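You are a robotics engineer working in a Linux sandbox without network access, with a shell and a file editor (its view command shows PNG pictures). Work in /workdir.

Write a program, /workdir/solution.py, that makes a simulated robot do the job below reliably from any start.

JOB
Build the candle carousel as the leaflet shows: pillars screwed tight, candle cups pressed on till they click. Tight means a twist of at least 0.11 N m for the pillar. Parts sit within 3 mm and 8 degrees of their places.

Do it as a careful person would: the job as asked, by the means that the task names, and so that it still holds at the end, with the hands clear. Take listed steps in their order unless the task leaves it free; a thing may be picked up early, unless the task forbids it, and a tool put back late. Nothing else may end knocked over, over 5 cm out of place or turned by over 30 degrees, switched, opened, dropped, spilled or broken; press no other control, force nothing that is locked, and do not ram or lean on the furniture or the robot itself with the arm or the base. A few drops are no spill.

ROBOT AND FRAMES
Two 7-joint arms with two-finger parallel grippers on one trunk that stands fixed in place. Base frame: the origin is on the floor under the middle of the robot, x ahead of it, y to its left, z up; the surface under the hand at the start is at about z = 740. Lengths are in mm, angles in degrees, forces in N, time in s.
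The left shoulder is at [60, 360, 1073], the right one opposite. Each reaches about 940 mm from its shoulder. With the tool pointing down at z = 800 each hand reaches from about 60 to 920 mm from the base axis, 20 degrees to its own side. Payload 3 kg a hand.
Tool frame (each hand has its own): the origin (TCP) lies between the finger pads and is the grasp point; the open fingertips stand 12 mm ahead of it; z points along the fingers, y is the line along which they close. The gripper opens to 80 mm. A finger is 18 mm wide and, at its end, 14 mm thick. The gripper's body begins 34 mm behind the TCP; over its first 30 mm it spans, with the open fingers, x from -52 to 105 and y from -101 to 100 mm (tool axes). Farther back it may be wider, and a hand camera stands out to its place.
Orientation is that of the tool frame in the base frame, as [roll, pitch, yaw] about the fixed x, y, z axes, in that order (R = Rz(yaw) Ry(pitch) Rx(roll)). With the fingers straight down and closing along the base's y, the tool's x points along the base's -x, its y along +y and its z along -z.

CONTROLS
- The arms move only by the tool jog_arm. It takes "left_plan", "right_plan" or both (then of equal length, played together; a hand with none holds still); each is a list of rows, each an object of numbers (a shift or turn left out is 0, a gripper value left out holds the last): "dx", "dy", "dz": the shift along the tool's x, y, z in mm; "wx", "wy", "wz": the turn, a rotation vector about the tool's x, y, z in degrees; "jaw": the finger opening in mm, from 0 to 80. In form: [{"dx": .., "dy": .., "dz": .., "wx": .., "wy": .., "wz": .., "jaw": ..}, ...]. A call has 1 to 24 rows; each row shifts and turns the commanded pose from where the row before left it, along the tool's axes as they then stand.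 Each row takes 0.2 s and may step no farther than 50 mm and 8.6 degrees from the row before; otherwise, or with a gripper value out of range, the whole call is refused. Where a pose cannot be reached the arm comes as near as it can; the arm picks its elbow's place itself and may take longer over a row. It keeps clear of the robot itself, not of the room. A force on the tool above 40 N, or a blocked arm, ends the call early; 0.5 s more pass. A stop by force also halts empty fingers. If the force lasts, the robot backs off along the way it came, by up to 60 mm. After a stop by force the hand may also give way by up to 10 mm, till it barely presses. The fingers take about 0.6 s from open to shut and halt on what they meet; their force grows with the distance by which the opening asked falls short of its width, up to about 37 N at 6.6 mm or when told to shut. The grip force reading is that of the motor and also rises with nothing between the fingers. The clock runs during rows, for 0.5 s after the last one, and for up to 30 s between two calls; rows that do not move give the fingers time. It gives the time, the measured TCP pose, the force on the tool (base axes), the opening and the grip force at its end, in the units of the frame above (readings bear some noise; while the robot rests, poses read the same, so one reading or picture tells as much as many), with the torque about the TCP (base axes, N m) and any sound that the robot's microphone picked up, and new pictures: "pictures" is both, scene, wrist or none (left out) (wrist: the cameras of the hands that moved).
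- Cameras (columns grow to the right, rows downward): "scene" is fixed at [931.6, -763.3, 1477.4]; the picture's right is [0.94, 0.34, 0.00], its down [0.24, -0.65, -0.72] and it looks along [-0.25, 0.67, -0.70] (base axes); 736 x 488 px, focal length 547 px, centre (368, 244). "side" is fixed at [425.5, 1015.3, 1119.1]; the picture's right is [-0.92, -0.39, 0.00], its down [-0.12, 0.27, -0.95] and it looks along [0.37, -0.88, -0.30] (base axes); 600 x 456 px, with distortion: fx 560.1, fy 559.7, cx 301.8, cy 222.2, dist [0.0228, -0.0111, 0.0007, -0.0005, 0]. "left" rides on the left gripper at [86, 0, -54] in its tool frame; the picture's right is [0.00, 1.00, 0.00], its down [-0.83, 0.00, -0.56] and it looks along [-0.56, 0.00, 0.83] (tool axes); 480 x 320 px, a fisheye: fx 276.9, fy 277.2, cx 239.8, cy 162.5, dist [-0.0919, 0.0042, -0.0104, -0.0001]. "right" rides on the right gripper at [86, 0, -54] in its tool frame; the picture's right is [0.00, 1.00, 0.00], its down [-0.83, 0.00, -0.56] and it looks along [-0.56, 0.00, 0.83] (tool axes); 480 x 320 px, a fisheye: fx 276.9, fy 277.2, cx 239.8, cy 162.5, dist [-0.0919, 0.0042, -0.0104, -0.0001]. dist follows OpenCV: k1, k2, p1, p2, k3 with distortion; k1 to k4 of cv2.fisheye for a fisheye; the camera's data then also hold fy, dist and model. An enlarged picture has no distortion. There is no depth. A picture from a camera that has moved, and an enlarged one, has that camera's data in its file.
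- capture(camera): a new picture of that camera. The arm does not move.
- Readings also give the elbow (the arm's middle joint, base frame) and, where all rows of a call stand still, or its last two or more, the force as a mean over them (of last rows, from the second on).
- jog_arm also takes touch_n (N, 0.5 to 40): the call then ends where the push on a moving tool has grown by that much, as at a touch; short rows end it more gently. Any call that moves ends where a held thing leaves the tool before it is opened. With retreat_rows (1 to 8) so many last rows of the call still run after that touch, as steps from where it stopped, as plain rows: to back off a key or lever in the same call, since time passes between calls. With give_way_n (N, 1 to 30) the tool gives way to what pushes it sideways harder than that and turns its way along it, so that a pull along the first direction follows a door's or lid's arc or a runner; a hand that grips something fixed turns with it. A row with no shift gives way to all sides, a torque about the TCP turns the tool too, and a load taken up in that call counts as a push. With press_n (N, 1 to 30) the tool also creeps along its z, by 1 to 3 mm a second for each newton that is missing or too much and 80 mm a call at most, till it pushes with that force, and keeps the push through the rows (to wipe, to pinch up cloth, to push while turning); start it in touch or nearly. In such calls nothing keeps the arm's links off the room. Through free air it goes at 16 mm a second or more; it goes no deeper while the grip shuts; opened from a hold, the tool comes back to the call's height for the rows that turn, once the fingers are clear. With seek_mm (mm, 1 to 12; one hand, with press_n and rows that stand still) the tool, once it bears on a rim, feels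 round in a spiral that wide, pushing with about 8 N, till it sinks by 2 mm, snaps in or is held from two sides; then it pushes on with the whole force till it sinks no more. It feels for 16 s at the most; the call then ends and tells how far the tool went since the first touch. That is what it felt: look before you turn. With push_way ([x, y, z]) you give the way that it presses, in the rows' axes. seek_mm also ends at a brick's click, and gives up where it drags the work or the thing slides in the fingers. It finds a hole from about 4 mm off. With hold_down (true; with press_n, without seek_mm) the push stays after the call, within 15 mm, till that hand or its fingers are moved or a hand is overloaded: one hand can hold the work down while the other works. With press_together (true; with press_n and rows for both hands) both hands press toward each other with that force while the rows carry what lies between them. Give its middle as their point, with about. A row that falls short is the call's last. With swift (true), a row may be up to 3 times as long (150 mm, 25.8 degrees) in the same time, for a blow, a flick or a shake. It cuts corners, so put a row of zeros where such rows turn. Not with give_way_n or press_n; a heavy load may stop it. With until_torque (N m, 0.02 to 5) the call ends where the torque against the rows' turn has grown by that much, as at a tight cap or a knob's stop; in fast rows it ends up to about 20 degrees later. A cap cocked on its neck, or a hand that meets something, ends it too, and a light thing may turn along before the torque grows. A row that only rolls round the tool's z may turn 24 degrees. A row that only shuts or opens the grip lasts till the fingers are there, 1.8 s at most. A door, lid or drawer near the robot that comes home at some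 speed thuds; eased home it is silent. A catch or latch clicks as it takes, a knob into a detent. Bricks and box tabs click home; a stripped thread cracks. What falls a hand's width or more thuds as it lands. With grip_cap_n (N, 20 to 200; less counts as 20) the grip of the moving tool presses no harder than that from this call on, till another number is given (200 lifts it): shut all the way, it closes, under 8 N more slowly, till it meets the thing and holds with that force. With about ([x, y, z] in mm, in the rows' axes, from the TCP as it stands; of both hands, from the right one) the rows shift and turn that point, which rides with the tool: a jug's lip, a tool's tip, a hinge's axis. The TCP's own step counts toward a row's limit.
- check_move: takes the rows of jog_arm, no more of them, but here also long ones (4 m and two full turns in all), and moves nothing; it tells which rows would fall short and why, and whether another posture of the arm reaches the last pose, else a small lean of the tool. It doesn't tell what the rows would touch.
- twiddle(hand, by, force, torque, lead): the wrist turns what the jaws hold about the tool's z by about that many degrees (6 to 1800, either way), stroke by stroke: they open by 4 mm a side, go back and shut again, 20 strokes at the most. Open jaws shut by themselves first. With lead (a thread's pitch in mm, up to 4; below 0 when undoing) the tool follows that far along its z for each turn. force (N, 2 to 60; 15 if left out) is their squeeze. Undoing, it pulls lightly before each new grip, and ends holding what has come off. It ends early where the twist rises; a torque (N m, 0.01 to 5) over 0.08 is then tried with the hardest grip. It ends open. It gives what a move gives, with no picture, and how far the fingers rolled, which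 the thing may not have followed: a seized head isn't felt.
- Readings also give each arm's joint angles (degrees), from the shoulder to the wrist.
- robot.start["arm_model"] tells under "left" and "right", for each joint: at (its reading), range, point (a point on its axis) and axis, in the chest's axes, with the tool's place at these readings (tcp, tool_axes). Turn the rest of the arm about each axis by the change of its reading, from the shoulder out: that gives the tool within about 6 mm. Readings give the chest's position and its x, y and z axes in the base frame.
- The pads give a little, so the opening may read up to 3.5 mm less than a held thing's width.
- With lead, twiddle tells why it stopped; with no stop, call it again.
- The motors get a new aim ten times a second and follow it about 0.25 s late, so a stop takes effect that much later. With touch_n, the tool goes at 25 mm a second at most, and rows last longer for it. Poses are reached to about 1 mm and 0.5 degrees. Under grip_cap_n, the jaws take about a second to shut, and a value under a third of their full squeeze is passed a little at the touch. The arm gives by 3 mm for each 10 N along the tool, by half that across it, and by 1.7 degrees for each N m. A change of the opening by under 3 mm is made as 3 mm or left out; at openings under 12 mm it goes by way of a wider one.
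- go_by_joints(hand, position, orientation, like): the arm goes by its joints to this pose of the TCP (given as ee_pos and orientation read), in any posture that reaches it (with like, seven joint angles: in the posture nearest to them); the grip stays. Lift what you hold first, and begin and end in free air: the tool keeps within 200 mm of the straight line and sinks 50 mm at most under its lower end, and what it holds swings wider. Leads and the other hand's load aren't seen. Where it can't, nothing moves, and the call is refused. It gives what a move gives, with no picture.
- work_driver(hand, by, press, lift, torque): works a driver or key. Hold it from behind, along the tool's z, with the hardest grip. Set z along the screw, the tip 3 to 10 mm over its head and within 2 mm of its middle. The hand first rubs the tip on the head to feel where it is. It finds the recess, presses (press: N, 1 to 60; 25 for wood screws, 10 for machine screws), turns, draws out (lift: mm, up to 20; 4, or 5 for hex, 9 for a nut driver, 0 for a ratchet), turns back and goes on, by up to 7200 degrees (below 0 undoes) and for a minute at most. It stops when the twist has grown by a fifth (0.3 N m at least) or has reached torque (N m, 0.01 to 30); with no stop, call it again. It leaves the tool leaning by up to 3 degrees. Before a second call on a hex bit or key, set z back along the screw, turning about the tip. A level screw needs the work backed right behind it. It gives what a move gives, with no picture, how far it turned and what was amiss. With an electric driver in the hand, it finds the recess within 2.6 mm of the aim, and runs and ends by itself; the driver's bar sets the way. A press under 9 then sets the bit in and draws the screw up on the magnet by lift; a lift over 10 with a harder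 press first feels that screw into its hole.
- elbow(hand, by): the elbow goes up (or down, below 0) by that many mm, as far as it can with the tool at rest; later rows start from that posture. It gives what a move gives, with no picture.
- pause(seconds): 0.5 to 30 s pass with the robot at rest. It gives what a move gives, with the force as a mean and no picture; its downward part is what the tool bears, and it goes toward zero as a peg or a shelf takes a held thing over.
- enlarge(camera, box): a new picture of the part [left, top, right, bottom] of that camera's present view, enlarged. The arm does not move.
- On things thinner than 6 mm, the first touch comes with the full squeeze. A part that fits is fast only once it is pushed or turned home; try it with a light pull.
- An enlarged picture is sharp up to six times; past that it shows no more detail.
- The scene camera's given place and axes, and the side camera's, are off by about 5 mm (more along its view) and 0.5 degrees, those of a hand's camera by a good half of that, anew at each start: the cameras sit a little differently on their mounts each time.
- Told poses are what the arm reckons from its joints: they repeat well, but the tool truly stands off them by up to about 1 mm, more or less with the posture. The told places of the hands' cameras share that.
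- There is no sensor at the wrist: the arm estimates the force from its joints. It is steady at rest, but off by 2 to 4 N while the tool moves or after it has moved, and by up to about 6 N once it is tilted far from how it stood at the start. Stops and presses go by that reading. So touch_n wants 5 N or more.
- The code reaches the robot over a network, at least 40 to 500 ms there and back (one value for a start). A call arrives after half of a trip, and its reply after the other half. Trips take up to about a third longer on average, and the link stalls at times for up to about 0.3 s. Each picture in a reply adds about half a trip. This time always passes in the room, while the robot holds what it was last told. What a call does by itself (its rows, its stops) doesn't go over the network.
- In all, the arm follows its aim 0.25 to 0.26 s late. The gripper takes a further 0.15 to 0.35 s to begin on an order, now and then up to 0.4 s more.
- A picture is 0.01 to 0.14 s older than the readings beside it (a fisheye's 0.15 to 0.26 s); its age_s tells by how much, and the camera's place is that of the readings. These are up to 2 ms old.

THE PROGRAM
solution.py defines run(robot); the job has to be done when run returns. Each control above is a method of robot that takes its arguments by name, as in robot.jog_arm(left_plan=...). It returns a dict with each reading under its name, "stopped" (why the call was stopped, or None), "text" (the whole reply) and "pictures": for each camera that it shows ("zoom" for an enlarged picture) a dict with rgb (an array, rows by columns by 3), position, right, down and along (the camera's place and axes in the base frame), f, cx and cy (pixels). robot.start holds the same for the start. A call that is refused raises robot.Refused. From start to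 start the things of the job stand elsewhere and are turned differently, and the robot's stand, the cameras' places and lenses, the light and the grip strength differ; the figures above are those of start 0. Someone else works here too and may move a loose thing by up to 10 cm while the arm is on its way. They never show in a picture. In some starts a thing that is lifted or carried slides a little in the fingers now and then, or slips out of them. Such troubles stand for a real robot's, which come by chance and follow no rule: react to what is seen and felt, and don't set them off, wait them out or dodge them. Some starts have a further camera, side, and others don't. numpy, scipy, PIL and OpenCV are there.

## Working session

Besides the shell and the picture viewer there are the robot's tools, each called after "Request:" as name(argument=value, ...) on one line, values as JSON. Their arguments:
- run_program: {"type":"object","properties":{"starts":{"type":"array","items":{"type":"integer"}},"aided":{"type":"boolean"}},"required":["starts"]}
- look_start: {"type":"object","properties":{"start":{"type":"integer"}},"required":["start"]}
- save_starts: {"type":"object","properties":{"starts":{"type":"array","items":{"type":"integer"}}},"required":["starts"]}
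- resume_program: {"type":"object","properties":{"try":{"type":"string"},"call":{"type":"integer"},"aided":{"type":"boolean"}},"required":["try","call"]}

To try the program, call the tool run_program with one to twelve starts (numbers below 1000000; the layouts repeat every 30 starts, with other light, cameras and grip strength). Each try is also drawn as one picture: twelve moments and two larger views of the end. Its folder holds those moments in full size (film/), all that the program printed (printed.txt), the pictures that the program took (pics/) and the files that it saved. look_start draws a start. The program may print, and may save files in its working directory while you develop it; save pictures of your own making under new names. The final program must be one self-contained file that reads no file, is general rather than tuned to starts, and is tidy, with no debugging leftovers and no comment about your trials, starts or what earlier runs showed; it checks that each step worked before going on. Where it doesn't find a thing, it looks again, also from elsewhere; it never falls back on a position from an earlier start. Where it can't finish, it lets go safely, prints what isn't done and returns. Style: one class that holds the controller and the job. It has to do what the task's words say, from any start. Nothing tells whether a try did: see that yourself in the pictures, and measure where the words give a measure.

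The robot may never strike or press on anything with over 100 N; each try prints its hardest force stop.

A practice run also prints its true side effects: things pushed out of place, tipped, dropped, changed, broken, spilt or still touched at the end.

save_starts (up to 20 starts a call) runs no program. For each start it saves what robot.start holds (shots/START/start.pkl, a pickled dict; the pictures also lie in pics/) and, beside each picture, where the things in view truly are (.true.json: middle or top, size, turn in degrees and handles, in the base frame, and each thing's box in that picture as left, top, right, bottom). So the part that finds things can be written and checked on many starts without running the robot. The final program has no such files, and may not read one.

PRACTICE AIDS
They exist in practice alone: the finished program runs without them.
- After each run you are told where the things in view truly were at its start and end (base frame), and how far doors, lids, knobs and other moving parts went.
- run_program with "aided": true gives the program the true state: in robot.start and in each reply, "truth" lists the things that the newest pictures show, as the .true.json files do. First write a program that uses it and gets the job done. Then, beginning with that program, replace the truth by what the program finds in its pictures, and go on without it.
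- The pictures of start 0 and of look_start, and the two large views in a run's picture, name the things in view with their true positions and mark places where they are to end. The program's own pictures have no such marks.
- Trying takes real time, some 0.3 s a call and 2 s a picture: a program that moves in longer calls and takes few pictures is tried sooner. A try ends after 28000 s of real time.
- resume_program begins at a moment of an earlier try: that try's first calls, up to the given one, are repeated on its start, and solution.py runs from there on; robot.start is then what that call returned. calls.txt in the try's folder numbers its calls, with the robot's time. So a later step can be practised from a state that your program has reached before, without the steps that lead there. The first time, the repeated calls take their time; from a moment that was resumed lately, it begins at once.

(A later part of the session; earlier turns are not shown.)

```bash
cd /workdir; cat src/4_job.py; cat src/9_dev.py mk.py m_full.py p.sh
```

```text
    # ------------------------------------------------------------------ choosing

    def eases(self, item, pose, maps, rough=True):
        """For each hand, way to hold the part and like turn of it: how easily it is held at this pose."""
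        tools = pose @ self.grasps(item.kind)
        eases, ways = np.zeros((2, *tools.shape[:2])), len(tools if rough else GRASPS[item.kind])
        eases[:, :ways] = [self.ease(hand, tools[:ways], WIDTHS[item.kind] + 9, maps) for hand in HANDS]
        return eases * (eases > 2.5)

    def pair(self, item, take, leave):
        """The best hold that suits both ends: its score, hand and grasp, and the like turn that the part ends with."""
        grasps, ends = self.grasps(item.kind), np.array([take.max(2), leave.max(2)])
        tilts, rough = np.degrees(np.arcsin(grasps[:, 0, 2, 0])), np.arange(len(grasps)) >= len(GRASPS[item.kind])
        scores = 10 + np.minimum(ends.min(0), 7) + 0.1 * ends.sum(0) - 0.08 * abs(tilts) - 1.5 * (tilts > 1) - 3 * rough
        scores *= ends.min(0) > 0
        hand, way = np.unravel_index(scores.argmax(), scores.shape)
        grasp, other = (grasps[way, end[hand, way].argmax()] for end in (take, leave))
        return SimpleNamespace(score=scores.max(), hand=list(HANDS)[hand], grasp=grasp, rough=rough[way],
                               turn=other @ np.linalg.inv(grasp))

    def plan(self, item, goal):
        maps = self.relief(self.besides(item))
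        return self.pair(item, self.eases(item, item.pose, maps, False), self.eases(item, goal, maps, False))

    def free_spots(self, item, hands, avoid=()):
        """Places on the table, within reach of these hands, to set a part down on: the roomiest near it first."""
        taken = self.relief(self.besides(item))[0] > self.table + 3
        room = cv2.distanceTransform(np.uint8(~taken), cv2.DIST_L2, 5)[::2, ::2] * CELL
        spots = CORNER + 2 * CELL * np.moveaxis(np.indices(room.shape), 0, -1)

        def distance(point):
            return np.linalg.norm(spots - point[:2], axis=2)

        for pose in (self.the('base').pose, self.site, *avoid):
            room = np.minimum(room, distance(pose[:3, 3]) - 165)
        room = np.minimum(room, self.inland + 10) - np.linalg.norm(shape(item.kind).corners[:, :2], axis=1).max()
        stretch = np.max([distance(np.array([60, 360 * HANDS[hand]])) for hand in hands], 0)
        scores = np.minimum(room, 75) - 0.08 * distance(item.pose[:3, 3]) - 0.4 * np.maximum(stretch - 650, 0)
        scores[(room < 20) | (stretch > 790)] = -np.inf
        for _ in range(8):
            spot = spots.reshape(-1, 2)[scores.argmax()]
            if np.isfinite(scores.max()):
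                yield shift(*spot, self.table)
            scores[distance(spot) < 80] = -np.inf

    def set_aside(self, item, goal=None, avoid=()):
        """Puts a part down on a free spot; if a goal is given, so that it can be taken from there to the goal."""
        maps = self.relief(self.besides(item))
        take = self.eases(item, item.pose, maps)
        leave = take if goal is None else self.eases(item, goal, maps, False)
        if not take.any() or not leave.any():
            return False
        hands = [hand for hand, *ends in zip(HANDS, take, leave) if all(end.any() for end in ends)][-1:] or HANDS
        for spot in self.free_spots(item, hands, avoid):
            options = []
            for angle in range(0, SAME_AFTER.get(item.kind, 15), 30):
                between = self.eases(item, spot @ turn(z=angle), maps)
                first, second = self.pair(item, take, between), self.pair(item, between, between if goal is None else leave)
                options.append((first.score * second.score, first, spot @ turn(z=angle) @ first.turn))
            score, first, pose = max(options, key=lambda option: option[0])
            if score > 0:
                self.pick(item, first)
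                self.set_down(pose @ first.grasp)
                return True
        return False

    def make_way(self, item, goal):
        """Sets aside one of the fewest loose parts that keep the hand from this one or from its goal."""
        loose = [other for other in self.besides(item) if self.is_loose(other)]
        for pose, rough in ((goal, False), (item.pose, True)):
            if not self.eases(item, pose, self.relief(self.besides(item)), rough).any():
                near = [other for other in loose if np.linalg.norm((other.pose - pose)[:2, 3]) < 330]
                eases = self.eases(item, pose, self.relief(self.besides(item, *loose)), rough)
                blocks = np.array([self.eases(item, pose, self.relief([other]), rough).ravel() == 0 for other in near])
                if near and eases.any():
                    way = np.argmin(np.where(eases.ravel() > 0, blocks.sum(0) - eases.ravel() / 20, np.inf))
                    hand = (pose @ self.grasps(item.kind)).reshape(-1, 4, 4)[way % eases[0].size]
                    return any(self.set_aside(other, avoid=(hand, hand @ shift(z=-170)))
                               for other, blocking in zip(near, blocks[:, way]) if blocking)
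        return False

    def is_loose(self, item):
        return item.kind in GRASPS and item not in self.stack(self.the('base'))

    # ------------------------------------------------------------------ handling

    def inspect(self, item):
        """Looks at a figure from two sides, to tell its front from its back."""
        ways = list(product(HANDS, (60, 110, 170)))
        tools = np.array([[shift(*item.pose[:3, 3]) @ polar(back, angle, 125) @ pointing(angle, -10)
                           for angle in range(0, 360, 15)] for _, back in ways])
        maps = self.relief(self.parts)
        eases = np.array([self.ease(hand, row, 60, maps) * (1 - back / 400) for (hand, back), row in zip(ways, tools)])
        both = np.minimum(eases, np.roll(eases, -4, 1))
        k, first = np.unravel_index(both.argmax(), both.shape)
        hand, views = ways[k][0], []
        self.use(hand)
        for tool in np.roll(tools[k], -first, 0)[[0, 4]]:
            self.travel(hand, tool)
            self.measure(item, [self.glance(hand)], (6, 6, 0, 0, 0, 10))
            views.append(self.close_view(hand, carry(item.pose, shape(item.kind).corners)))
        if self.orient(item, views) < 0.15:
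            raise RuntimeError(f'the {item.kind} does not look as it should')

    def pick(self, item, plan):
        hand, width = plan.hand, WIDTHS[item.kind]
        self.use(hand)
        self.jaws(hand, width + 9)
        self.travel(hand, item.pose @ plan.grasp, 55)
        view = self.glance(hand)
        if self.measure(item, [view], (7, 7, 0, 0, 0, 0 if item.kind in (*ROUND, 'base') else 5)) < 0.1 or self.seen(item, [view]) < 0.1:
            raise RuntimeError(f'the {item.kind} is not where it was')
        tool = item.pose @ plan.grasp
        self.glide(hand, [shift(z=(self.aims[hand] - tool)[2, 3]) @ tool, tool], 8, touch_n=9)
        if not 0.45 * width < self.jaws(hand, 0) < width + 2:
            raise RuntimeError(f'the fingers missed the {item.kind}')
        self.held, item.holder = item, None
        self.grasp = np.linalg.inv(item.pose) @ self.tool(hand)
        self.measure_held([self.close_view(hand, carry(item.pose, shape(item.kind).corners))])

    def measure_held(self, views):
        """Finds how the part sits in the fingers."""
        item, tool = self.held, self.tool(self.active)
        if self.reading[self.active + '_opening'] < 0.45 * WIDTHS[item.kind]:
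            raise RuntimeError(f'the {item.kind} has slipped out of the fingers')
        frame = shift(*tool[:3, 3]) @ turn(z=heading(tool))
        support = self.measure(item, views, (3, 2, 0, 0, 0, 0 if item.kind in (*ROUND, 'base') else 5), frame)
        self.grasp = np.linalg.inv(item.pose) @ tool
        return support

    def lift(self, height):
        self.glide(self.active, [shift(z=height) @ self.aims[self.active]], 5 + height / 8)

    def touch_down(self, goal):
        """Lowers the held part till it bears; returns how far above the goal it has stopped."""
        tool = goal @ self.grasp
        if not self.move(self.active, [shift(z=5) @ tool], 2.5, touch_n=6):
            self.move(self.active, [shift(z=-3) @ tool], 1, touch_n=6)
        return (self.held.pose - goal)[2, 3]

    def release(self, holder=None):
        item, hand = self.held, self.active
        self.held, item.holder = None, holder
        self.jaws(hand, WIDTHS[item.kind] + 9)
        self.lift(45)

    def set_down(self, tool):
        """Carries the held part till the hand is about at this pose, and stands it on the table there."""
        item, hand = self.held, self.active
        self.lift(20)
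        self.travel(hand, tool, 25)
        self.measure_held([self.glance(hand)])
        pose = shift(*item.pose[:2, 3], self.table) @ turn(z=heading(item.pose))
        self.touch_down(pose)
        self.put_at(item, shift(z=(pose - item.pose)[2, 3]) @ item.pose)
        self.release()

    def slide(self, item, goal, rise):
        """Carries the base, or turns the platter, along a low and straight way."""
        holder, angle, way = item.holder, wrap(heading(goal) - heading(item.pose)), (goal - item.pose)[:3, 3]
        shares = np.linspace(0, 1, 3 + int(abs(angle) / 14))
        path = np.array([shift(*way * share) @ item.pose @ turn(z=angle * share) for share in shares])
        maps = self.relief(self.besides(item))
        eases = np.min([self.eases(item, pose, maps, False) for pose in path], 0)
        plan = self.pair(item, eases, eases)
        if plan.score <= 0:
            return False
        self.pick(item, plan)
        self.glide(plan.hand, shift(z=rise) @ path @ self.grasp, 15)
        if rise:
            self.touch_down(goal)
        self.put_at(item, shift(z=(goal - item.pose)[2, 3]) @ item.pose)
        self.release(holder)
        if item.kind == 'base':
            self.lift(70)
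            self.orient(item, [self.glance(plan.hand)])
        else:
            self.measure(item, [self.glance(plan.hand)], (0, 0, 0, 0, 0, 8))
        return True

    def fetch(self, items, holder, seat):
        """Takes up the handiest of these parts so that it can go to the seat; returns the seat, with its like turn."""
        for _ in range(7):
            goal = holder.pose @ seat
            plan, item = max(((self.plan(item, goal), item) for item in items), key=lambda option: option[0].score * (1 + option[1].pose[1, 3] / 2000))
            if plan.score > 0:
                self.pick(item, plan)
                return seat @ plan.turn
            if not any(self.set_aside(item, goal) for item in items) and not any(self.make_way(item, goal) for item in items):
                break
        raise RuntimeError(f'no way was found to bring the {items[0].kind} to its place')

    def insert(self, holder, seat):
        """Sets the held part into or onto its seat."""
        item, hand, depth = self.held, self.active, DEPTHS[self.held.kind]
        base = self.the('base')
        self.lift(25)
        self.travel(hand, holder.pose @ seat @ self.grasp, depth + 35)
        view = self.glance(hand)
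        if self.measure(base, [view], (5, 5, 0, 0, 0, 2)) < 0.15:
            raise RuntimeError('the base is not where it was')
        self.measure_held([view])
        for attempt in range(3):
            self.glide(hand, [shift(z=depth + 22) @ holder.pose @ seat @ self.grasp], 8, touch_n=9)
            ends = [carry(pose, lathe((14, 0), (14, 14))) for pose in (holder.pose @ seat, item.pose)]
            view = self.close_view(hand, np.concatenate(ends))
            self.measure(holder, [view], (2.5, 2.5, 0, 0, 0, 0.5), holder.pose @ seat)
            self.measure_held([view])
            goal = holder.pose @ seat
            self.glide(hand, [shift(z=depth + 4) @ goal @ self.grasp], 8)
            self.touch_down(goal)
            self.press(hand, 6, [{}] * (3 + int((item.pose - goal)[2, 3] / 3)))
            if attempt and (item.pose - goal)[2, 3] > min(depth / 2, 6):
                self.press(hand, 8, [{}] * 3, seek_mm=4)
            if (item.pose - goal)[2, 3] < min(depth / 2, 6):
                return
            self.lift(depth + 5)
        raise RuntimeError(f'the {item.kind} does not go into its place')

    # ------------------------------------------------------------------ the job

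    def draw_base_near(self):
        """Clears a site within easy reach of both hands and brings the base there, its studs in line with the right arm."""
        base = self.the('base')

        def in_the_way(site):
            line = np.linspace(base.pose[:2, 3], site[:2, 3], 12)
            found = []
            for item in self.besides(base):
                points = carry(item.pose, np.concatenate(shape(item.kind).dots)[::5])
                gaps = np.linalg.norm(points[:, None, :2] - line, axis=2)
                if gaps[:, 2:].min() < 116 or (gaps[:, -1] < np.interp(points[:, 2] - self.table, (30, 45, 140, 165), (122, 135, 150, 190))).any():
                    found.append(item)
            return found

        def trouble(site):
            weights = [100 if item.holder or item.kind not in GRASPS else 1 + shape(item.kind).radius / 80 for item in in_the_way(site)]
            return sum(weights) + np.hypot(site[0, 3] - 660, (site[1, 3] + 30) / 2) / 40

        spots = [shift(x, y, self.table) for x in range(648, 700, 12) for y in range(-110, 50, 10)]
        angles = np.array((10, 0, -10, -18))
        sites = np.array([[spot @ turn(z=angle) for angle in angles] for spot in spots])
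        fixed = [item for item in self.parts if item.kind in ('leaflet', 'rack', 'candle')]
        at_ring = self.ease('right', sites @ shift(y=-34, z=56) @ pointing(-90, -33), 35, self.relief(fixed))
        troubles = np.array([[trouble(spot)] for spot in spots]) + 0.5 * np.maximum(7 - at_ring, 0) - angles / 50
        self.site = sites[np.unravel_index(troubles.argmin(), troubles.shape)]
        for item in in_the_way(self.site):
            if item.kind in GRASPS and not item.holder and not self.set_aside(item):
                raise RuntimeError(f'the {item.kind} cannot be cleared away')
        for _ in range(3):
            self.put_at(base, base.pose @ turn(z=180 * (abs(wrap(heading(self.site) - heading(base.pose))) > 90)))
            off = np.linalg.inv(self.site) @ base.pose
            if abs(heading(off)) < 7 and np.linalg.norm(off[:2, 3]) < 12:
                return
            if not self.slide(base, self.site, 8):
                break
        raise RuntimeError('the base cannot be brought within reach')

    def screw(self, pillar):
        """Runs a pillar down on its stud, feels for the end of the thread, nips it up and tries the twist."""
        hand, base = self.active, self.the('base')
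        collar = shift(*pillar.pose[:2, 3], base.pose[2, 3] + 143)
        self.held, pillar.holder = None, base
        self.wind_back(hand, collar, 120)
        for stroke in range(4):
            self.jaws(hand, 0)
            back = [{'jaw': 31}] + [{'wz': -24}] * (10 if stroke < 3 else 8)
            if self.jog(hand, [{'wz': 24}] * 10 + [{'dz': 0.6}] + back):
                raise RuntimeError('a pillar does not turn')
        self.aims[hand] = self.tool(hand)
        for _ in range(6):
            if self.twist(hand, 200, 0.11):
                self.wind_back(hand, shift(z=-2) @ collar, 0)
                self.jaws(hand, 0)
                self.press(hand, 9, [{}] * 2 + [{'wz': 3.5}] * 4)
                if self.twist(hand, 12, 0.13):
                    return
        raise RuntimeError('a pillar does not come tight')

    def twist(self, hand, angle, torque):
        """Turns what stands between the fingers; returns whether it stopped them with this torque."""
        self.reading.update(self.robot.twiddle(hand=hand, by=angle, force=20, torque=torque, lead=1))
        self.aims[hand] = self.tool(hand)
        return 'twist' in (self.reading['stopped'] or '')

    def wind_back(self, hand, collar, angle):
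        """Lets go, stands the hand upright and rolls it to so many degrees before the middle of its wrist's range."""
        self.jaws(hand, 31)
        self.glide(hand, [collar @ pointing(heading(self.aims[hand]))])
        roll = (self.reading[hand + '_joint angles'][6] + 45) * HANDS[hand] - angle
        self.aims[hand] = self.aims[hand] @ turn(z=roll)
        number = int(abs(roll) / 23.5) + 1
        self.jog(hand, [{'wz': roll / number}] * number)

    def mount(self, kind, holder, seat):
        """Brings a part of this kind to its seat and fixes it there."""
        items = [item for item in self.parts if item.kind == kind and self.is_loose(item)]
        if kind in ('house', 'dog'):
            self.inspect(items[0])
        if kind in RINGS:
            self.present_ring(items[0], holder, seat)
        seat = self.fetch(items, holder, seat)
        item, hand = self.held, self.active
        self.insert(holder, seat)
        if kind == 'pillar':
            self.screw(item)
            self.held = item
        if kind == 'cup':
            self.press(hand, 28, [{}] * 12)
        self.release(holder)
        self.put_at(item, holder.pose @ seat)
        if kind == 'pillar':
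            self.lift(40)
            view = self.wide_view(hand)
            self.measure(holder, [view], (4, 4, 0, 0, 0, 8), item.pose, turns=(0,))
            self.measure(holder, [view], (3, 3, 0, 0, 0, 4), item.pose)
        self.glance(hand)

    def present_ring(self, item, platter, seat):
        """Turns the platter so that the hand gets to a ring between the pillars."""
        now, options = platter.pose, []
        take = self.eases(item, item.pose, self.relief(self.besides(item)))
        for angle in range(-180, 180, 10):
            self.put_at(platter, now @ turn(z=angle))
            side = wrap(heading(np.linalg.inv(self.the('base').pose) @ platter.pose) + np.degrees(np.arctan2(seat[1, 3], seat[0, 3])), 180)
            if abs(side) > 55:
                leave = self.eases(item, platter.pose @ seat, self.relief(self.besides(item)), False)
                handy = leave * (take.any((1, 2), keepdims=True) | ~take.any())
                plans = (self.pair(item, *ends) for ends in ((leave, leave), (handy, handy), (take, leave)))
                options.append((np.dot((1, 0.3, 0.3), [plan.score for plan in plans]), angle))
        self.put_at(platter, now)
        scores, angles = np.array(options).T
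        angle = angles[np.argmax(scores + 0.3 * np.minimum(np.roll(scores, 1), np.roll(scores, -1)))]
        if angle and not self.slide(platter, now @ turn(z=angle), 0):
            raise RuntimeError('the platter cannot be turned')

    def seats(self):
        """The leaflet's steps, in its order."""
        base, platter = self.the('base'), self.the('platter')
        cups = [item for item in self.stack(base) if item.kind == 'cup']
        return [*(('pillar', base, seat) for seat in STUDS), ('platter', base, shift(z=24)),
                *((kind, platter, seat) for kind, seat in RINGS.items()), *(('cup', base, seat) for seat in PEGS),
                *(('candle', cup, shift(z=12)) for cup in cups), ('beam', base, shift(z=145)), ('fan', platter, shift(z=152))]

    def empty_seats(self):
        return [(kind, holder, seat) for kind, holder, seat in self.seats()
                if not any(item.kind == kind and item.holder is holder
                           and np.linalg.norm((item.pose - holder.pose @ seat)[:3, 3]) < 20 for item in self.parts)]

    def build(self):
        self.site = self.the('base').pose
        self.survey()
        self.draw_base_near()
        while self.empty_seats():
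            self.mount(*self.empty_seats()[0])
        for hand in HANDS:
            self.park(hand)


import pickle, time, traceback, base64, zlib
KIND={'carousel base':'base','carousel platter':'platter','dog figure':'dog','doghouse figure':'house','fir tree figure':'tree','crossbeam':'beam','fan wheel':'fan','red candle':'candle','pillar':'pillar','candle cup':'cup'}
class Proxy:
    def __init__(s,r,n): s.r=r; s.n=n; s.start=r.start; s.Refused=r.Refused; s.truth=r.start.get('truth',[]); s.last=None
    def __getattr__(s,name):
        f=getattr(s.r,name)
        def g(**kw):
            s.n+=1; r=f(**kw); s.last=r
            if r.get('truth') and name=='capture': s.truth=r['truth']
            if name=='twiddle': print('   #%d'%s.n,'twiddle',r[kw['hand']+'_ee_pos'],r['text'][r['text'].find('fingers rolled'):][:300].replace('\n',' '))
            if name=='jog_arm':
                h='left' if 'left_plan' in kw else 'right'; o={k:v for k,v in kw.items() if 'plan' not in k and k!='push_way'}
                extra=[l for l in r['text'].split('\n') if any(w in l for w in('sound','click','heard','since','thud','crack','left the','slid','short'))]
                if r['stopped'] or 'press_n' in kw or extra: print('   #%d'%s.n,h,o,r[h+'_ee_pos'],'F',r[h+'_wrist_force'],'Mz',r[h+'_moment'][2],'w',r[h+'_opening'],(r['stopped'] or '')[:110].replace('stopped in ','').replace('the force on the tool changed by as much as was asked; the commanded pose now lies on','touch'),extra)
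            return r
        return g
def fmt(T): return '(%.1f %.1f %.1f | %.1f l%.1f)'%(*T[:3,3],heading(T),lean(T))
class Dev(Carousel):
    log=[]; states={}
    def say(s,*a): print('#%d t%.0f'%(s.robot.n,s.reading['time_s']),*a)
    def view_from(s,hand,pic):
        v=super().view_from(hand,pic); v.tag=dict(call=s.robot.n,hand=hand,tool=s.tool(hand),opening=s.reading[hand+'_opening'],corr=s.corrections[hand],zoom=pic.get('model')!='fisheye'); return v
    def measure(s,item,views,spread,*a,**k):
        before=item.pose; snap=[(p.serial,p.kind,p.pose,p.holder and p.holder.serial) for p in s.parts]
        q=super().measure(item,views,spread,*a,**k)
        s.log.append(dict(views=[v.tag for v in views],parts=snap,item=item.serial,held=s.held and s.held.serial,after=item.pose,q=q,spread=spread,truth=s.robot.truth))
        T=[t for t in s.robot.truth if KIND.get(t['name'])==item.kind]; e=''
        if T and item is not s.held:
            t=min(T,key=lambda t:np.hypot(*(t['centre'][:2]-item.pose[:2,3]))); d=(item.pose@shift(2*(item.kind=='dog')))[:2,3]-t['centre'][:2]
            if np.hypot(*d)<30: e='err %.1f %.1f'%tuple(d)+(' yaw %.1f'%wrap(heading(item.pose)-t['yaw'],PERIODS.get(item.kind,180)) if item.kind not in ROUND else '')
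        s.say('  fit',item.kind,'held' if item is s.held else '','Z' if views[0].tag['zoom'] else 'W','q%.2f'%q,fmt(item.pose),'d',np.round((item.pose-before)[:3,3],1),e)
        try:
            v=views[-1]; im=(255*(v.rgb/255.)**.7).astype(np.uint8); P,n=s.outline(v,[item],s.besides(item)) if 1 else 0; uv=s.project(v,P)
            for u,w in uv: im[int(round(w)),int(round(u))]=(0,255,255)
            if not v.tag['zoom'] and len(uv): a0=np.maximum(uv.min(0)-25,0).astype(int);b0=(uv.max(0)+25).astype(int); im=im[a0[1]:b0[1],a0[0]:b0[0]]
            cv2.imwrite('ov_%03d_%s%d.jpg'%(v.tag['call'],item.kind,item.serial),im[...,::-1],[1,90])
        except Exception as x: print(x)
        return q
    def pick(s,item,plan):
        t=item.pose@plan.grasp; s.say('PICK',item.kind,plan.hand,'score %.1f az %.0f tilt %.0f'%(plan.score,heading(t),np.degrees(np.arcsin(t[2,0]))),fmt(item.pose)); super().pick(item,plan); s.say('  opening',s.reading[plan.hand+'_opening'],'joints',s.reading[plan.hand+'_joint angles'])
    def touch_down(s,goal):
        e=np.round((s.held.pose-goal)[:2,3],1); r=super().touch_down(goal); t=s.tool(s.active); s.say('  touch %.1f'%r,'off',e,np.round((s.held.pose-goal)[:2,3],1),'az %.0f'%heading(t),'joints',s.reading[s.active+'_joint angles']); return r
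    def glide(s,hand,poses,*a,**k):
        n=s.robot.n
        try: return super().glide(hand,poses,*a,**k)
        finally:
            e=(s.tool(hand)-poses[-1])[:3,3]
            if np.linalg.norm(e)>1.5 or (s.robot.n>n+1 and len(poses)<3): s.say('  glide calls',s.robot.n-n,'err',np.round(e,1),s.reading[hand+'_joint angles'])
    def release(s,holder=None):
        s.say('  release',s.held.kind,fmt(s.held.pose)); super().release(holder)
    def snapshot(s,what):
        d={k:v for k,v in s.__dict__.items() if k not in('robot','reading')}
        d['lenses']={h:dict(l,rgb=np.zeros(l['rgb'].shape,np.uint8)) for h,l in s.lenses.items()}
        s.states[s.robot.n]=zlib.compress(pickle.dumps(d)); s.say('=====',what,'cpu %.0f'%time.process_time())
    def mount(s,kind,*a): s.snapshot(kind); return super().mount(kind,*a)
    def draw_base_near(s): s.snapshot('base'); return super().draw_base_near()
def run(robot):
    if STATE:
        c=Dev.__new__(Dev); c.__dict__.update(pickle.loads(zlib.decompress(base64.b64decode(STATE)))); c.robot=Proxy(robot,CALL); c.reading=dict(robot.start)
    else: c=Dev(Proxy(robot,0))
    try: main(c)
    except Exception: print(traceback.format_exc()[-900:])
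    c.snapshot('end'); pickle.dump(dict(log=c.log,states=c.states),open('log.pkl','wb'))
    print(' '*TAIL)
import sys,glob,pickle,base64,zlib
from types import SimpleNamespace
import numpy as np
# mk.py main.py [try call] 
src=''.join(open(f).read() for f in sorted(glob.glob('/workdir/src/[0-8]_*.py')))+open('/workdir/src/9_dev.py').read()
st,call='',0
if len(sys.argv)>3:
    call=int(sys.argv[3]); L=pickle.load(open(f'/workdir/runs/{sys.argv[2]}/log.pkl','rb'))
    if call in L['states']: st=L['states'][call]
    else:
        d=pickle.loads(zlib.decompress(L['states'][max(k for k in L['states'] if k<call)]))
        e=[e for e in L['log'] if e['views'][-1]['call']==call][-1]; P={p.serial:p for p in d['parts']}; tag=e['views'][-1]
        for n,k,p,h in e['parts']: P[n].pose=p; P[n].holder=P.get(h)
        P[e['item']].pose=e['after']; d['active']=tag['hand']; d['aims'][tag['hand']]=tag['tool']; d['held']=P.get(e['held'])
        if d['held']: d['grasp']=np.linalg.inv(d['held'].pose)@tag['tool']
        st=zlib.compress(pickle.dumps(d))
    st=base64.b64encode(st).decode()
open('/workdir/solution.py','w').write(src+f'STATE,CALL,TAIL={st!r},{call},2500\n'+open(sys.argv[1]).read())
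def main(c):
    if not STATE:
        c.site=c.the('base').pose; c.survey(); c.draw_base_near()
    fails=0
    while c.empty_seats():
        try: c.mount(*c.empty_seats()[0])
        except RuntimeError as e:
            c.say('!!!!!',e); fails+=1
            if c.held or fails>1: return
            c.lift(40); c.survey()
    for hand in HANDS: c.park(hand)
#!/bin/bash
# p.sh run from_call to_call [grep -v pattern]
awk -v a=$2 -v b=$3 '{ if (match($0,/#[0-9]+/)) n=substr($0,RSTART+1,RLENGTH-1)+0; if (n>=a && n<=b) print }' runs/$1/printed.txt | grep -v '^ *$' | sed -e 's/the force on the tool changed by as much as was.*/TOUCH/; s/ (right hand)//; s/ (left hand)//; s/  */ /g; s/ \[\]$//' | grep -v -e "${4:-zzzz}" | cut -c1-${W:-190}
```

View /workdir/start0/pics/000_scene.png

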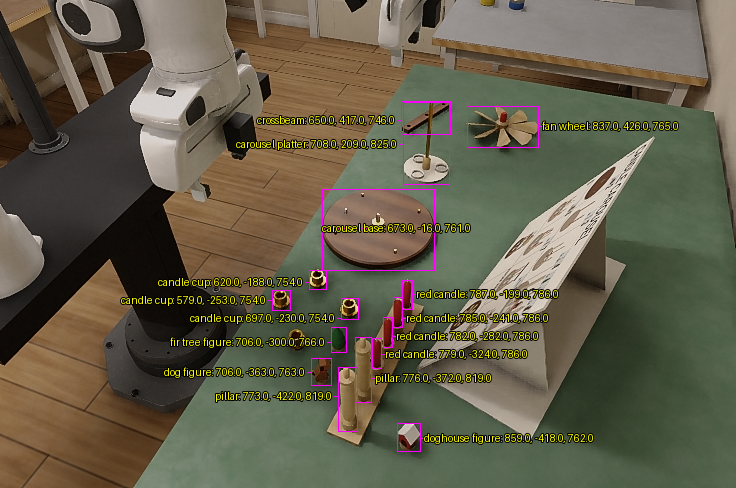

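```bash
cd /workdir; ls runs; cat m_e1.py; cat lg.py; cat t8.py; ls pics | head -80; cat fake.py t7.py
```

```text
003_start3
004_start3
005_start3
006_start3
007_start25
008_start3
009_start3
010_start3
010_start33
010_start63
011_start3
012_start30
012_start31
012_start32
012_start34
012_start37
012_start42
012_start44
012_start49
012_start51
012_start54
012_start55
012_start56
013_start60
013_start61
013_start62
013_start64
014_start60
014_start77
015_start60
015_start61
015_start63
015_start77
016_start60
016_start61
016_start63
016_start77
017_start61
SOLIDS['foot']=[FOOT]
def rel(c,T):
    t=c.tool(c.active); H=shift(*t[:3,3])@turn(z=heading(t)); L=np.linalg.inv(H)@T; return '%s tilt %s'%(np.round(L[:3,3],1),np.round(np.degrees(L[:2,2]),1))
def look(c,holder,seat,tilt=0):
    item,hand=c.held,c.active; t=c.tool(hand)
    ends=[carry(pose,lathe((16,0),(16,30))) for pose in (holder.pose@seat,item.pose)]
    v=c.close_view(hand,np.concatenate(ends))
    q1=c.measure(holder,[v],(2.5,2.5,2,tilt,tilt,.5),holder.pose@seat)
    F=shift(*t[:3,3])@turn(z=heading(t))
    q2=c.measure(item,[v],(3,2,3,1,12,0),F); a=rel(c,item.pose)
    q3=c.measure(item,[v],(2,1,2,0,0,0),item.pose,by='foot')
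    c.grasp=np.linalg.inv(item.pose)@t
    print('LOOK #%d ring q%.2f'%(c.robot.n,q1),rel(c,holder.pose@seat),'| part q%.2f'%q2,a,'| foot q%.2f'%q3,rel(c,item.pose))
def hover(c,goal):
    hand=c.active; aim=goal@c.grasp; E=[]
    for _ in range(6):
        c.move(hand,[aim,aim],8); e=(goal-c.held.pose)[:3,3]; E.append(np.round(e,1).tolist())
        if np.linalg.norm(e[:2])<.35: break
        aim=shift(*.8*e[:2])@aim
    print('HOVER',E)
def main(c):
    item,hand=c.held,c.active; holder=c.the('platter'); seat=RINGS['tree']
    c.lift(25)
    tools=holder.pose@seat@c.grasps('tree')[2]; k=np.argmin([abs(wrap(heading(t)+101)) for t in tools])
    ang=heading(tools[k])-heading(holder.pose@seat@c.grasp); seat=seat@turn(z=ang)
    c.travel(hand,holder.pose@seat@c.grasp,41); v=c.glance(hand); c.measure(c.the('base'),[v],(5,5,0,0,0,2))
    c.glide(hand,[shift(z=22)@holder.pose@seat@c.grasp],8)
    for off in (0,1,-1,2,-2):
        look(c,holder,seat)
        az=heading(c.tool(hand)); goal=polar(off,az)@shift(*(holder.pose@seat)[:3,3])@turn(z=heading(item.pose))
        hover(c,shift(z=9)@goal); look(c,holder,seat); keep=holder.pose
        st=c.move(hand,[shift(z=-11)@c.aims[hand]],.8,touch_n=6)
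        print('DOWN off',off,'proud %.1f'%(item.pose-goal)[2,3],np.round((item.pose-goal)[:2,3],1),bool(st))
        look(c,holder,seat,3); c.put_at(holder,keep)
        c.glide(hand,[shift(z=18)@c.aims[hand]],4)
from dev import *
import json,zlib,os
from PIL import Image
def pics(run):
    return sorted(glob.glob(f'/workdir/runs/{run}/pics/*.png'))
def loadpic(f):
    j=json.load(open(f[:-4]+'.json')); j=dict(j); j['rgb']=np.array(Image.open(f).convert('RGB')); return j
def log(run): return pickle.load(open(f'/workdir/runs/{run}/log.pkl','rb'))
def state(run,call):
    c=Carousel.__new__(Carousel); c.__dict__.update(pickle.loads(zlib.decompress(log(run)['states'][call]))); return c
class Run:
    def __init__(s,name):
        s.name=name; s.L=log(name)['log']
        calls=[int(l.split()[0]) for l in open(f'/workdir/runs/{name}/calls.txt') if l.split()[-1] in('capture','enlarge')]
        fs=[f for f in pics(name) if not os.path.basename(f).startswith('000')]
        s.file=dict(zip(calls[-len(fs):] if len(fs)<len(calls) else calls,fs)); s.cache={}
    def view(s,tag):
        if tag['call'] not in s.cache:
            s.cache[tag['call']]=C.make_view(loadpic(s.file[tag['call']]),tag['corr'],C.hand_parts(tag['tool'],tag['opening']))
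        return s.cache[tag['call']]
    def parts(s,e):
        P={n:SimpleNamespace(serial=n,kind=k,pose=p.copy(),holder=h) for n,k,p,h in e['parts']}
        for p in P.values(): p.holder=P.get(p.holder) if p.holder is not None else None
        return P
    def find(s,call,kind):
        return [e for e in s.L if e['views'][-1]['call']==call and s.parts(e)[e['item']].kind==kind][-1]
def fmt(T): return '(%.1f %.1f %.1f | %.1f l%.1f)'%(*T[:3,3],heading(T),lean(T))
from lg import *
for name,(w,z,w2,z2) in {'016_start61':(186,190,193,195),'016_start77':(157,160,163,165)}.items():
    R=Run(name); print(name)
    for call,kind in ((w,'tree'),(z,'tree'),(w2,'tree'),(z2,'tree'),(w2,'platter'),(z2,'platter')):
        e=R.find(call if kind=='tree' else z2,kind); tag=e['views'][-1] if kind=='tree' else R.find(call,'tree')['views'][-1]; v=R.view(tag); P=R.parts(e); it=P[e['item']]
        H=shift(*tag['tool'][:3,3])@turn(z=heading(tag['tool']))
        if kind=='platter': P[10].pose=R.find(call,'tree')['after']
        out=[]
        for sp in ((3,3,0,0,0,0),(3,3,3,0,0,0),(3,3,3,4,4,0)):
            if kind=='platter': sp=(*sp[:3],0,0,1)
            it.pose=e['after'].copy(); off=RINGS['tree'] if kind=='platter' else np.eye(4)
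            q=C.fit([it],[v],sp,[p for p in P.values() if p is not it],it.pose@off)
            L=np.linalg.inv(H)@it.pose@off; out.append('q%.2f %s %s'%(q,np.round(L[:3,3],1),np.round(np.degrees(L[:2,2]),1) if sp[3] else ''))
        print(call,kind,'Z' if tag['zoom'] else 'W',*out)
lay.png
m0.png
m1.png
m2.png
from dev import *
import dev,sys,traceback
from lay import truth
class Fake(Carousel):
    def __init__(s,k):
        st=pickle.load(open(f'/workdir/shots/{k}/start.pkl','rb')); super().__init__(SimpleNamespace(start=st)); s.out=[]; s.k=k
        T=[tpart(t) for t in truth(k)]; c=np.array([p.pose[:2,3] for p in T if p.kind=='candle']).mean(0); p_=np.array([p.pose[:2,3] for p in T if p.kind=='pillar']).mean(0)
        a=np.degrees(np.arctan2(*(p_-c)[::-1])); rack=part('rack',shift(*c,740)@turn(z=a)@shift(49))
        for p in T:
            if p.kind in('candle','pillar'): p.holder=rack
        b=[p for p in T if p.kind=='base'][0].pose
        s.parts=[part('leaflet',shift(min(b[0,3]+205,1000),b[1,3]-20,740)),rack]+T
        s.inland=np.zeros((EXTENT[1]//2,EXTENT[0]//2),np.uint8); s.inland[47:,40:-40]=1; s.inland=cv2.distanceTransform(s.inland,cv2.DIST_L2,5)*3
        s.site=b; sp=list(s.free_spots(part('cup',shift(600,-500,740)),['right'])); s.parts.append(part('cup',sp[0])); s.maxz=0
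    def survey(s): pass
    def jog(s,hand,rows,**o):
        T=s.aims[hand]; s.reading[hand+'_ee_pos']=T[:3,3]; s.reading[hand+'_orientation']=Rotation.from_matrix(T[:3,:3]).as_euler('xyz',degrees=True)
        j,sp=s.postures(hand,T[None]); s.reading[hand+'_joint angles']=j[0]
        if sp[0]<-3: s.out.append('!reach%s%d'%(np.round(T[:3,3]),sp[0]))
        if s.held and hand==s.active: s.put_at(s.held,T@np.linalg.inv(s.grasp))
    def move(s,hand,poses,*a,**k):
        if len(poses)>5:
            sp=s.postures(hand,np.array(poses))[1]
            if sp.min()<-8: s.out.append('!path%d@%s'%(sp.min(),np.round(poses[sp.argmin()][:3,3])))
        return super().move(hand,poses,*a,**k)
    def jaws(s,hand,w,**o): s.reading[hand+'_opening']=w or s.w; return w or s.w
    def glance(s,h): return None
    def close_view(s,*a): return None
    def measure(s,*a,**k): return 1
    def seen(s,*a): return 1
    def touch_down(s,goal): s.move(s.active,[goal@s.grasp]); return 0
    def screw(s,p,place): s.release(s.the('base'))
    def pick(s,item,plan):
        s.w=WIDTHS[item.kind]; t=item.pose@plan.grasp; s.out.append('%s:%s%.0f/%.0f'%(item.kind[:3],plan.hand[0],np.degrees(np.arcsin(t[2,0])),plan.score)); super().pick(item,plan)
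    def set_down(s,p): s.out[-1]+='*'; super().set_down(p)
if __name__=='__main__':
  for k in map(int,sys.argv[1:]):
    t0=time.time(); f=Fake(k)
    try: f.build()
    except RuntimeError as e: f.out.append('FAIL '+str(e))
    print(k,'site',np.round(f.site[:2,3]),round(heading(f.site)),' '.join(o for o in f.out if '*' in o or '!' in o or 'FAIL' in o or float(o.split('/')[1])<11),round(time.time()-t0),flush=True)
from fake import *
np.set_printoptions(suppress=True,linewidth=170,precision=1)
for n in map(int,sys.argv[1:]):
  f=Fake(n)
  try: f.build(); print(n,'ok',[o for o in f.out if '*' in o or '!' in o]); continue
  except RuntimeError as e: pass
  k,h,seat=f.empty_seats()[0]
  for it in [p for p in f.parts if p.kind==k and f.is_loose(p)]:
    m=f.relief(f.besides(it)); E=lambda pose,*w:f.eases(it,pose,f.relief(f.besides(it,*w))).max((1,2))
    print(n,k,it.pose[:2,3].round(),round(heading(it.pose)),'take',E(it.pose),'leave',E(h.pose@seat),'alone',E(it.pose,*f.parts),'leaflet',f.the('leaflet').pose[:2,3],
      'w/o',[(p.kind,p.pose[:2,3].round().tolist(),E(it.pose,p)) for p in f.besides(it) if np.linalg.norm((p.pose-it.pose)[:2,3])<200 and E(it.pose,p).max()>E(it.pose).max()+1],'rack',f.the('rack').pose[:2,3].round())
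```

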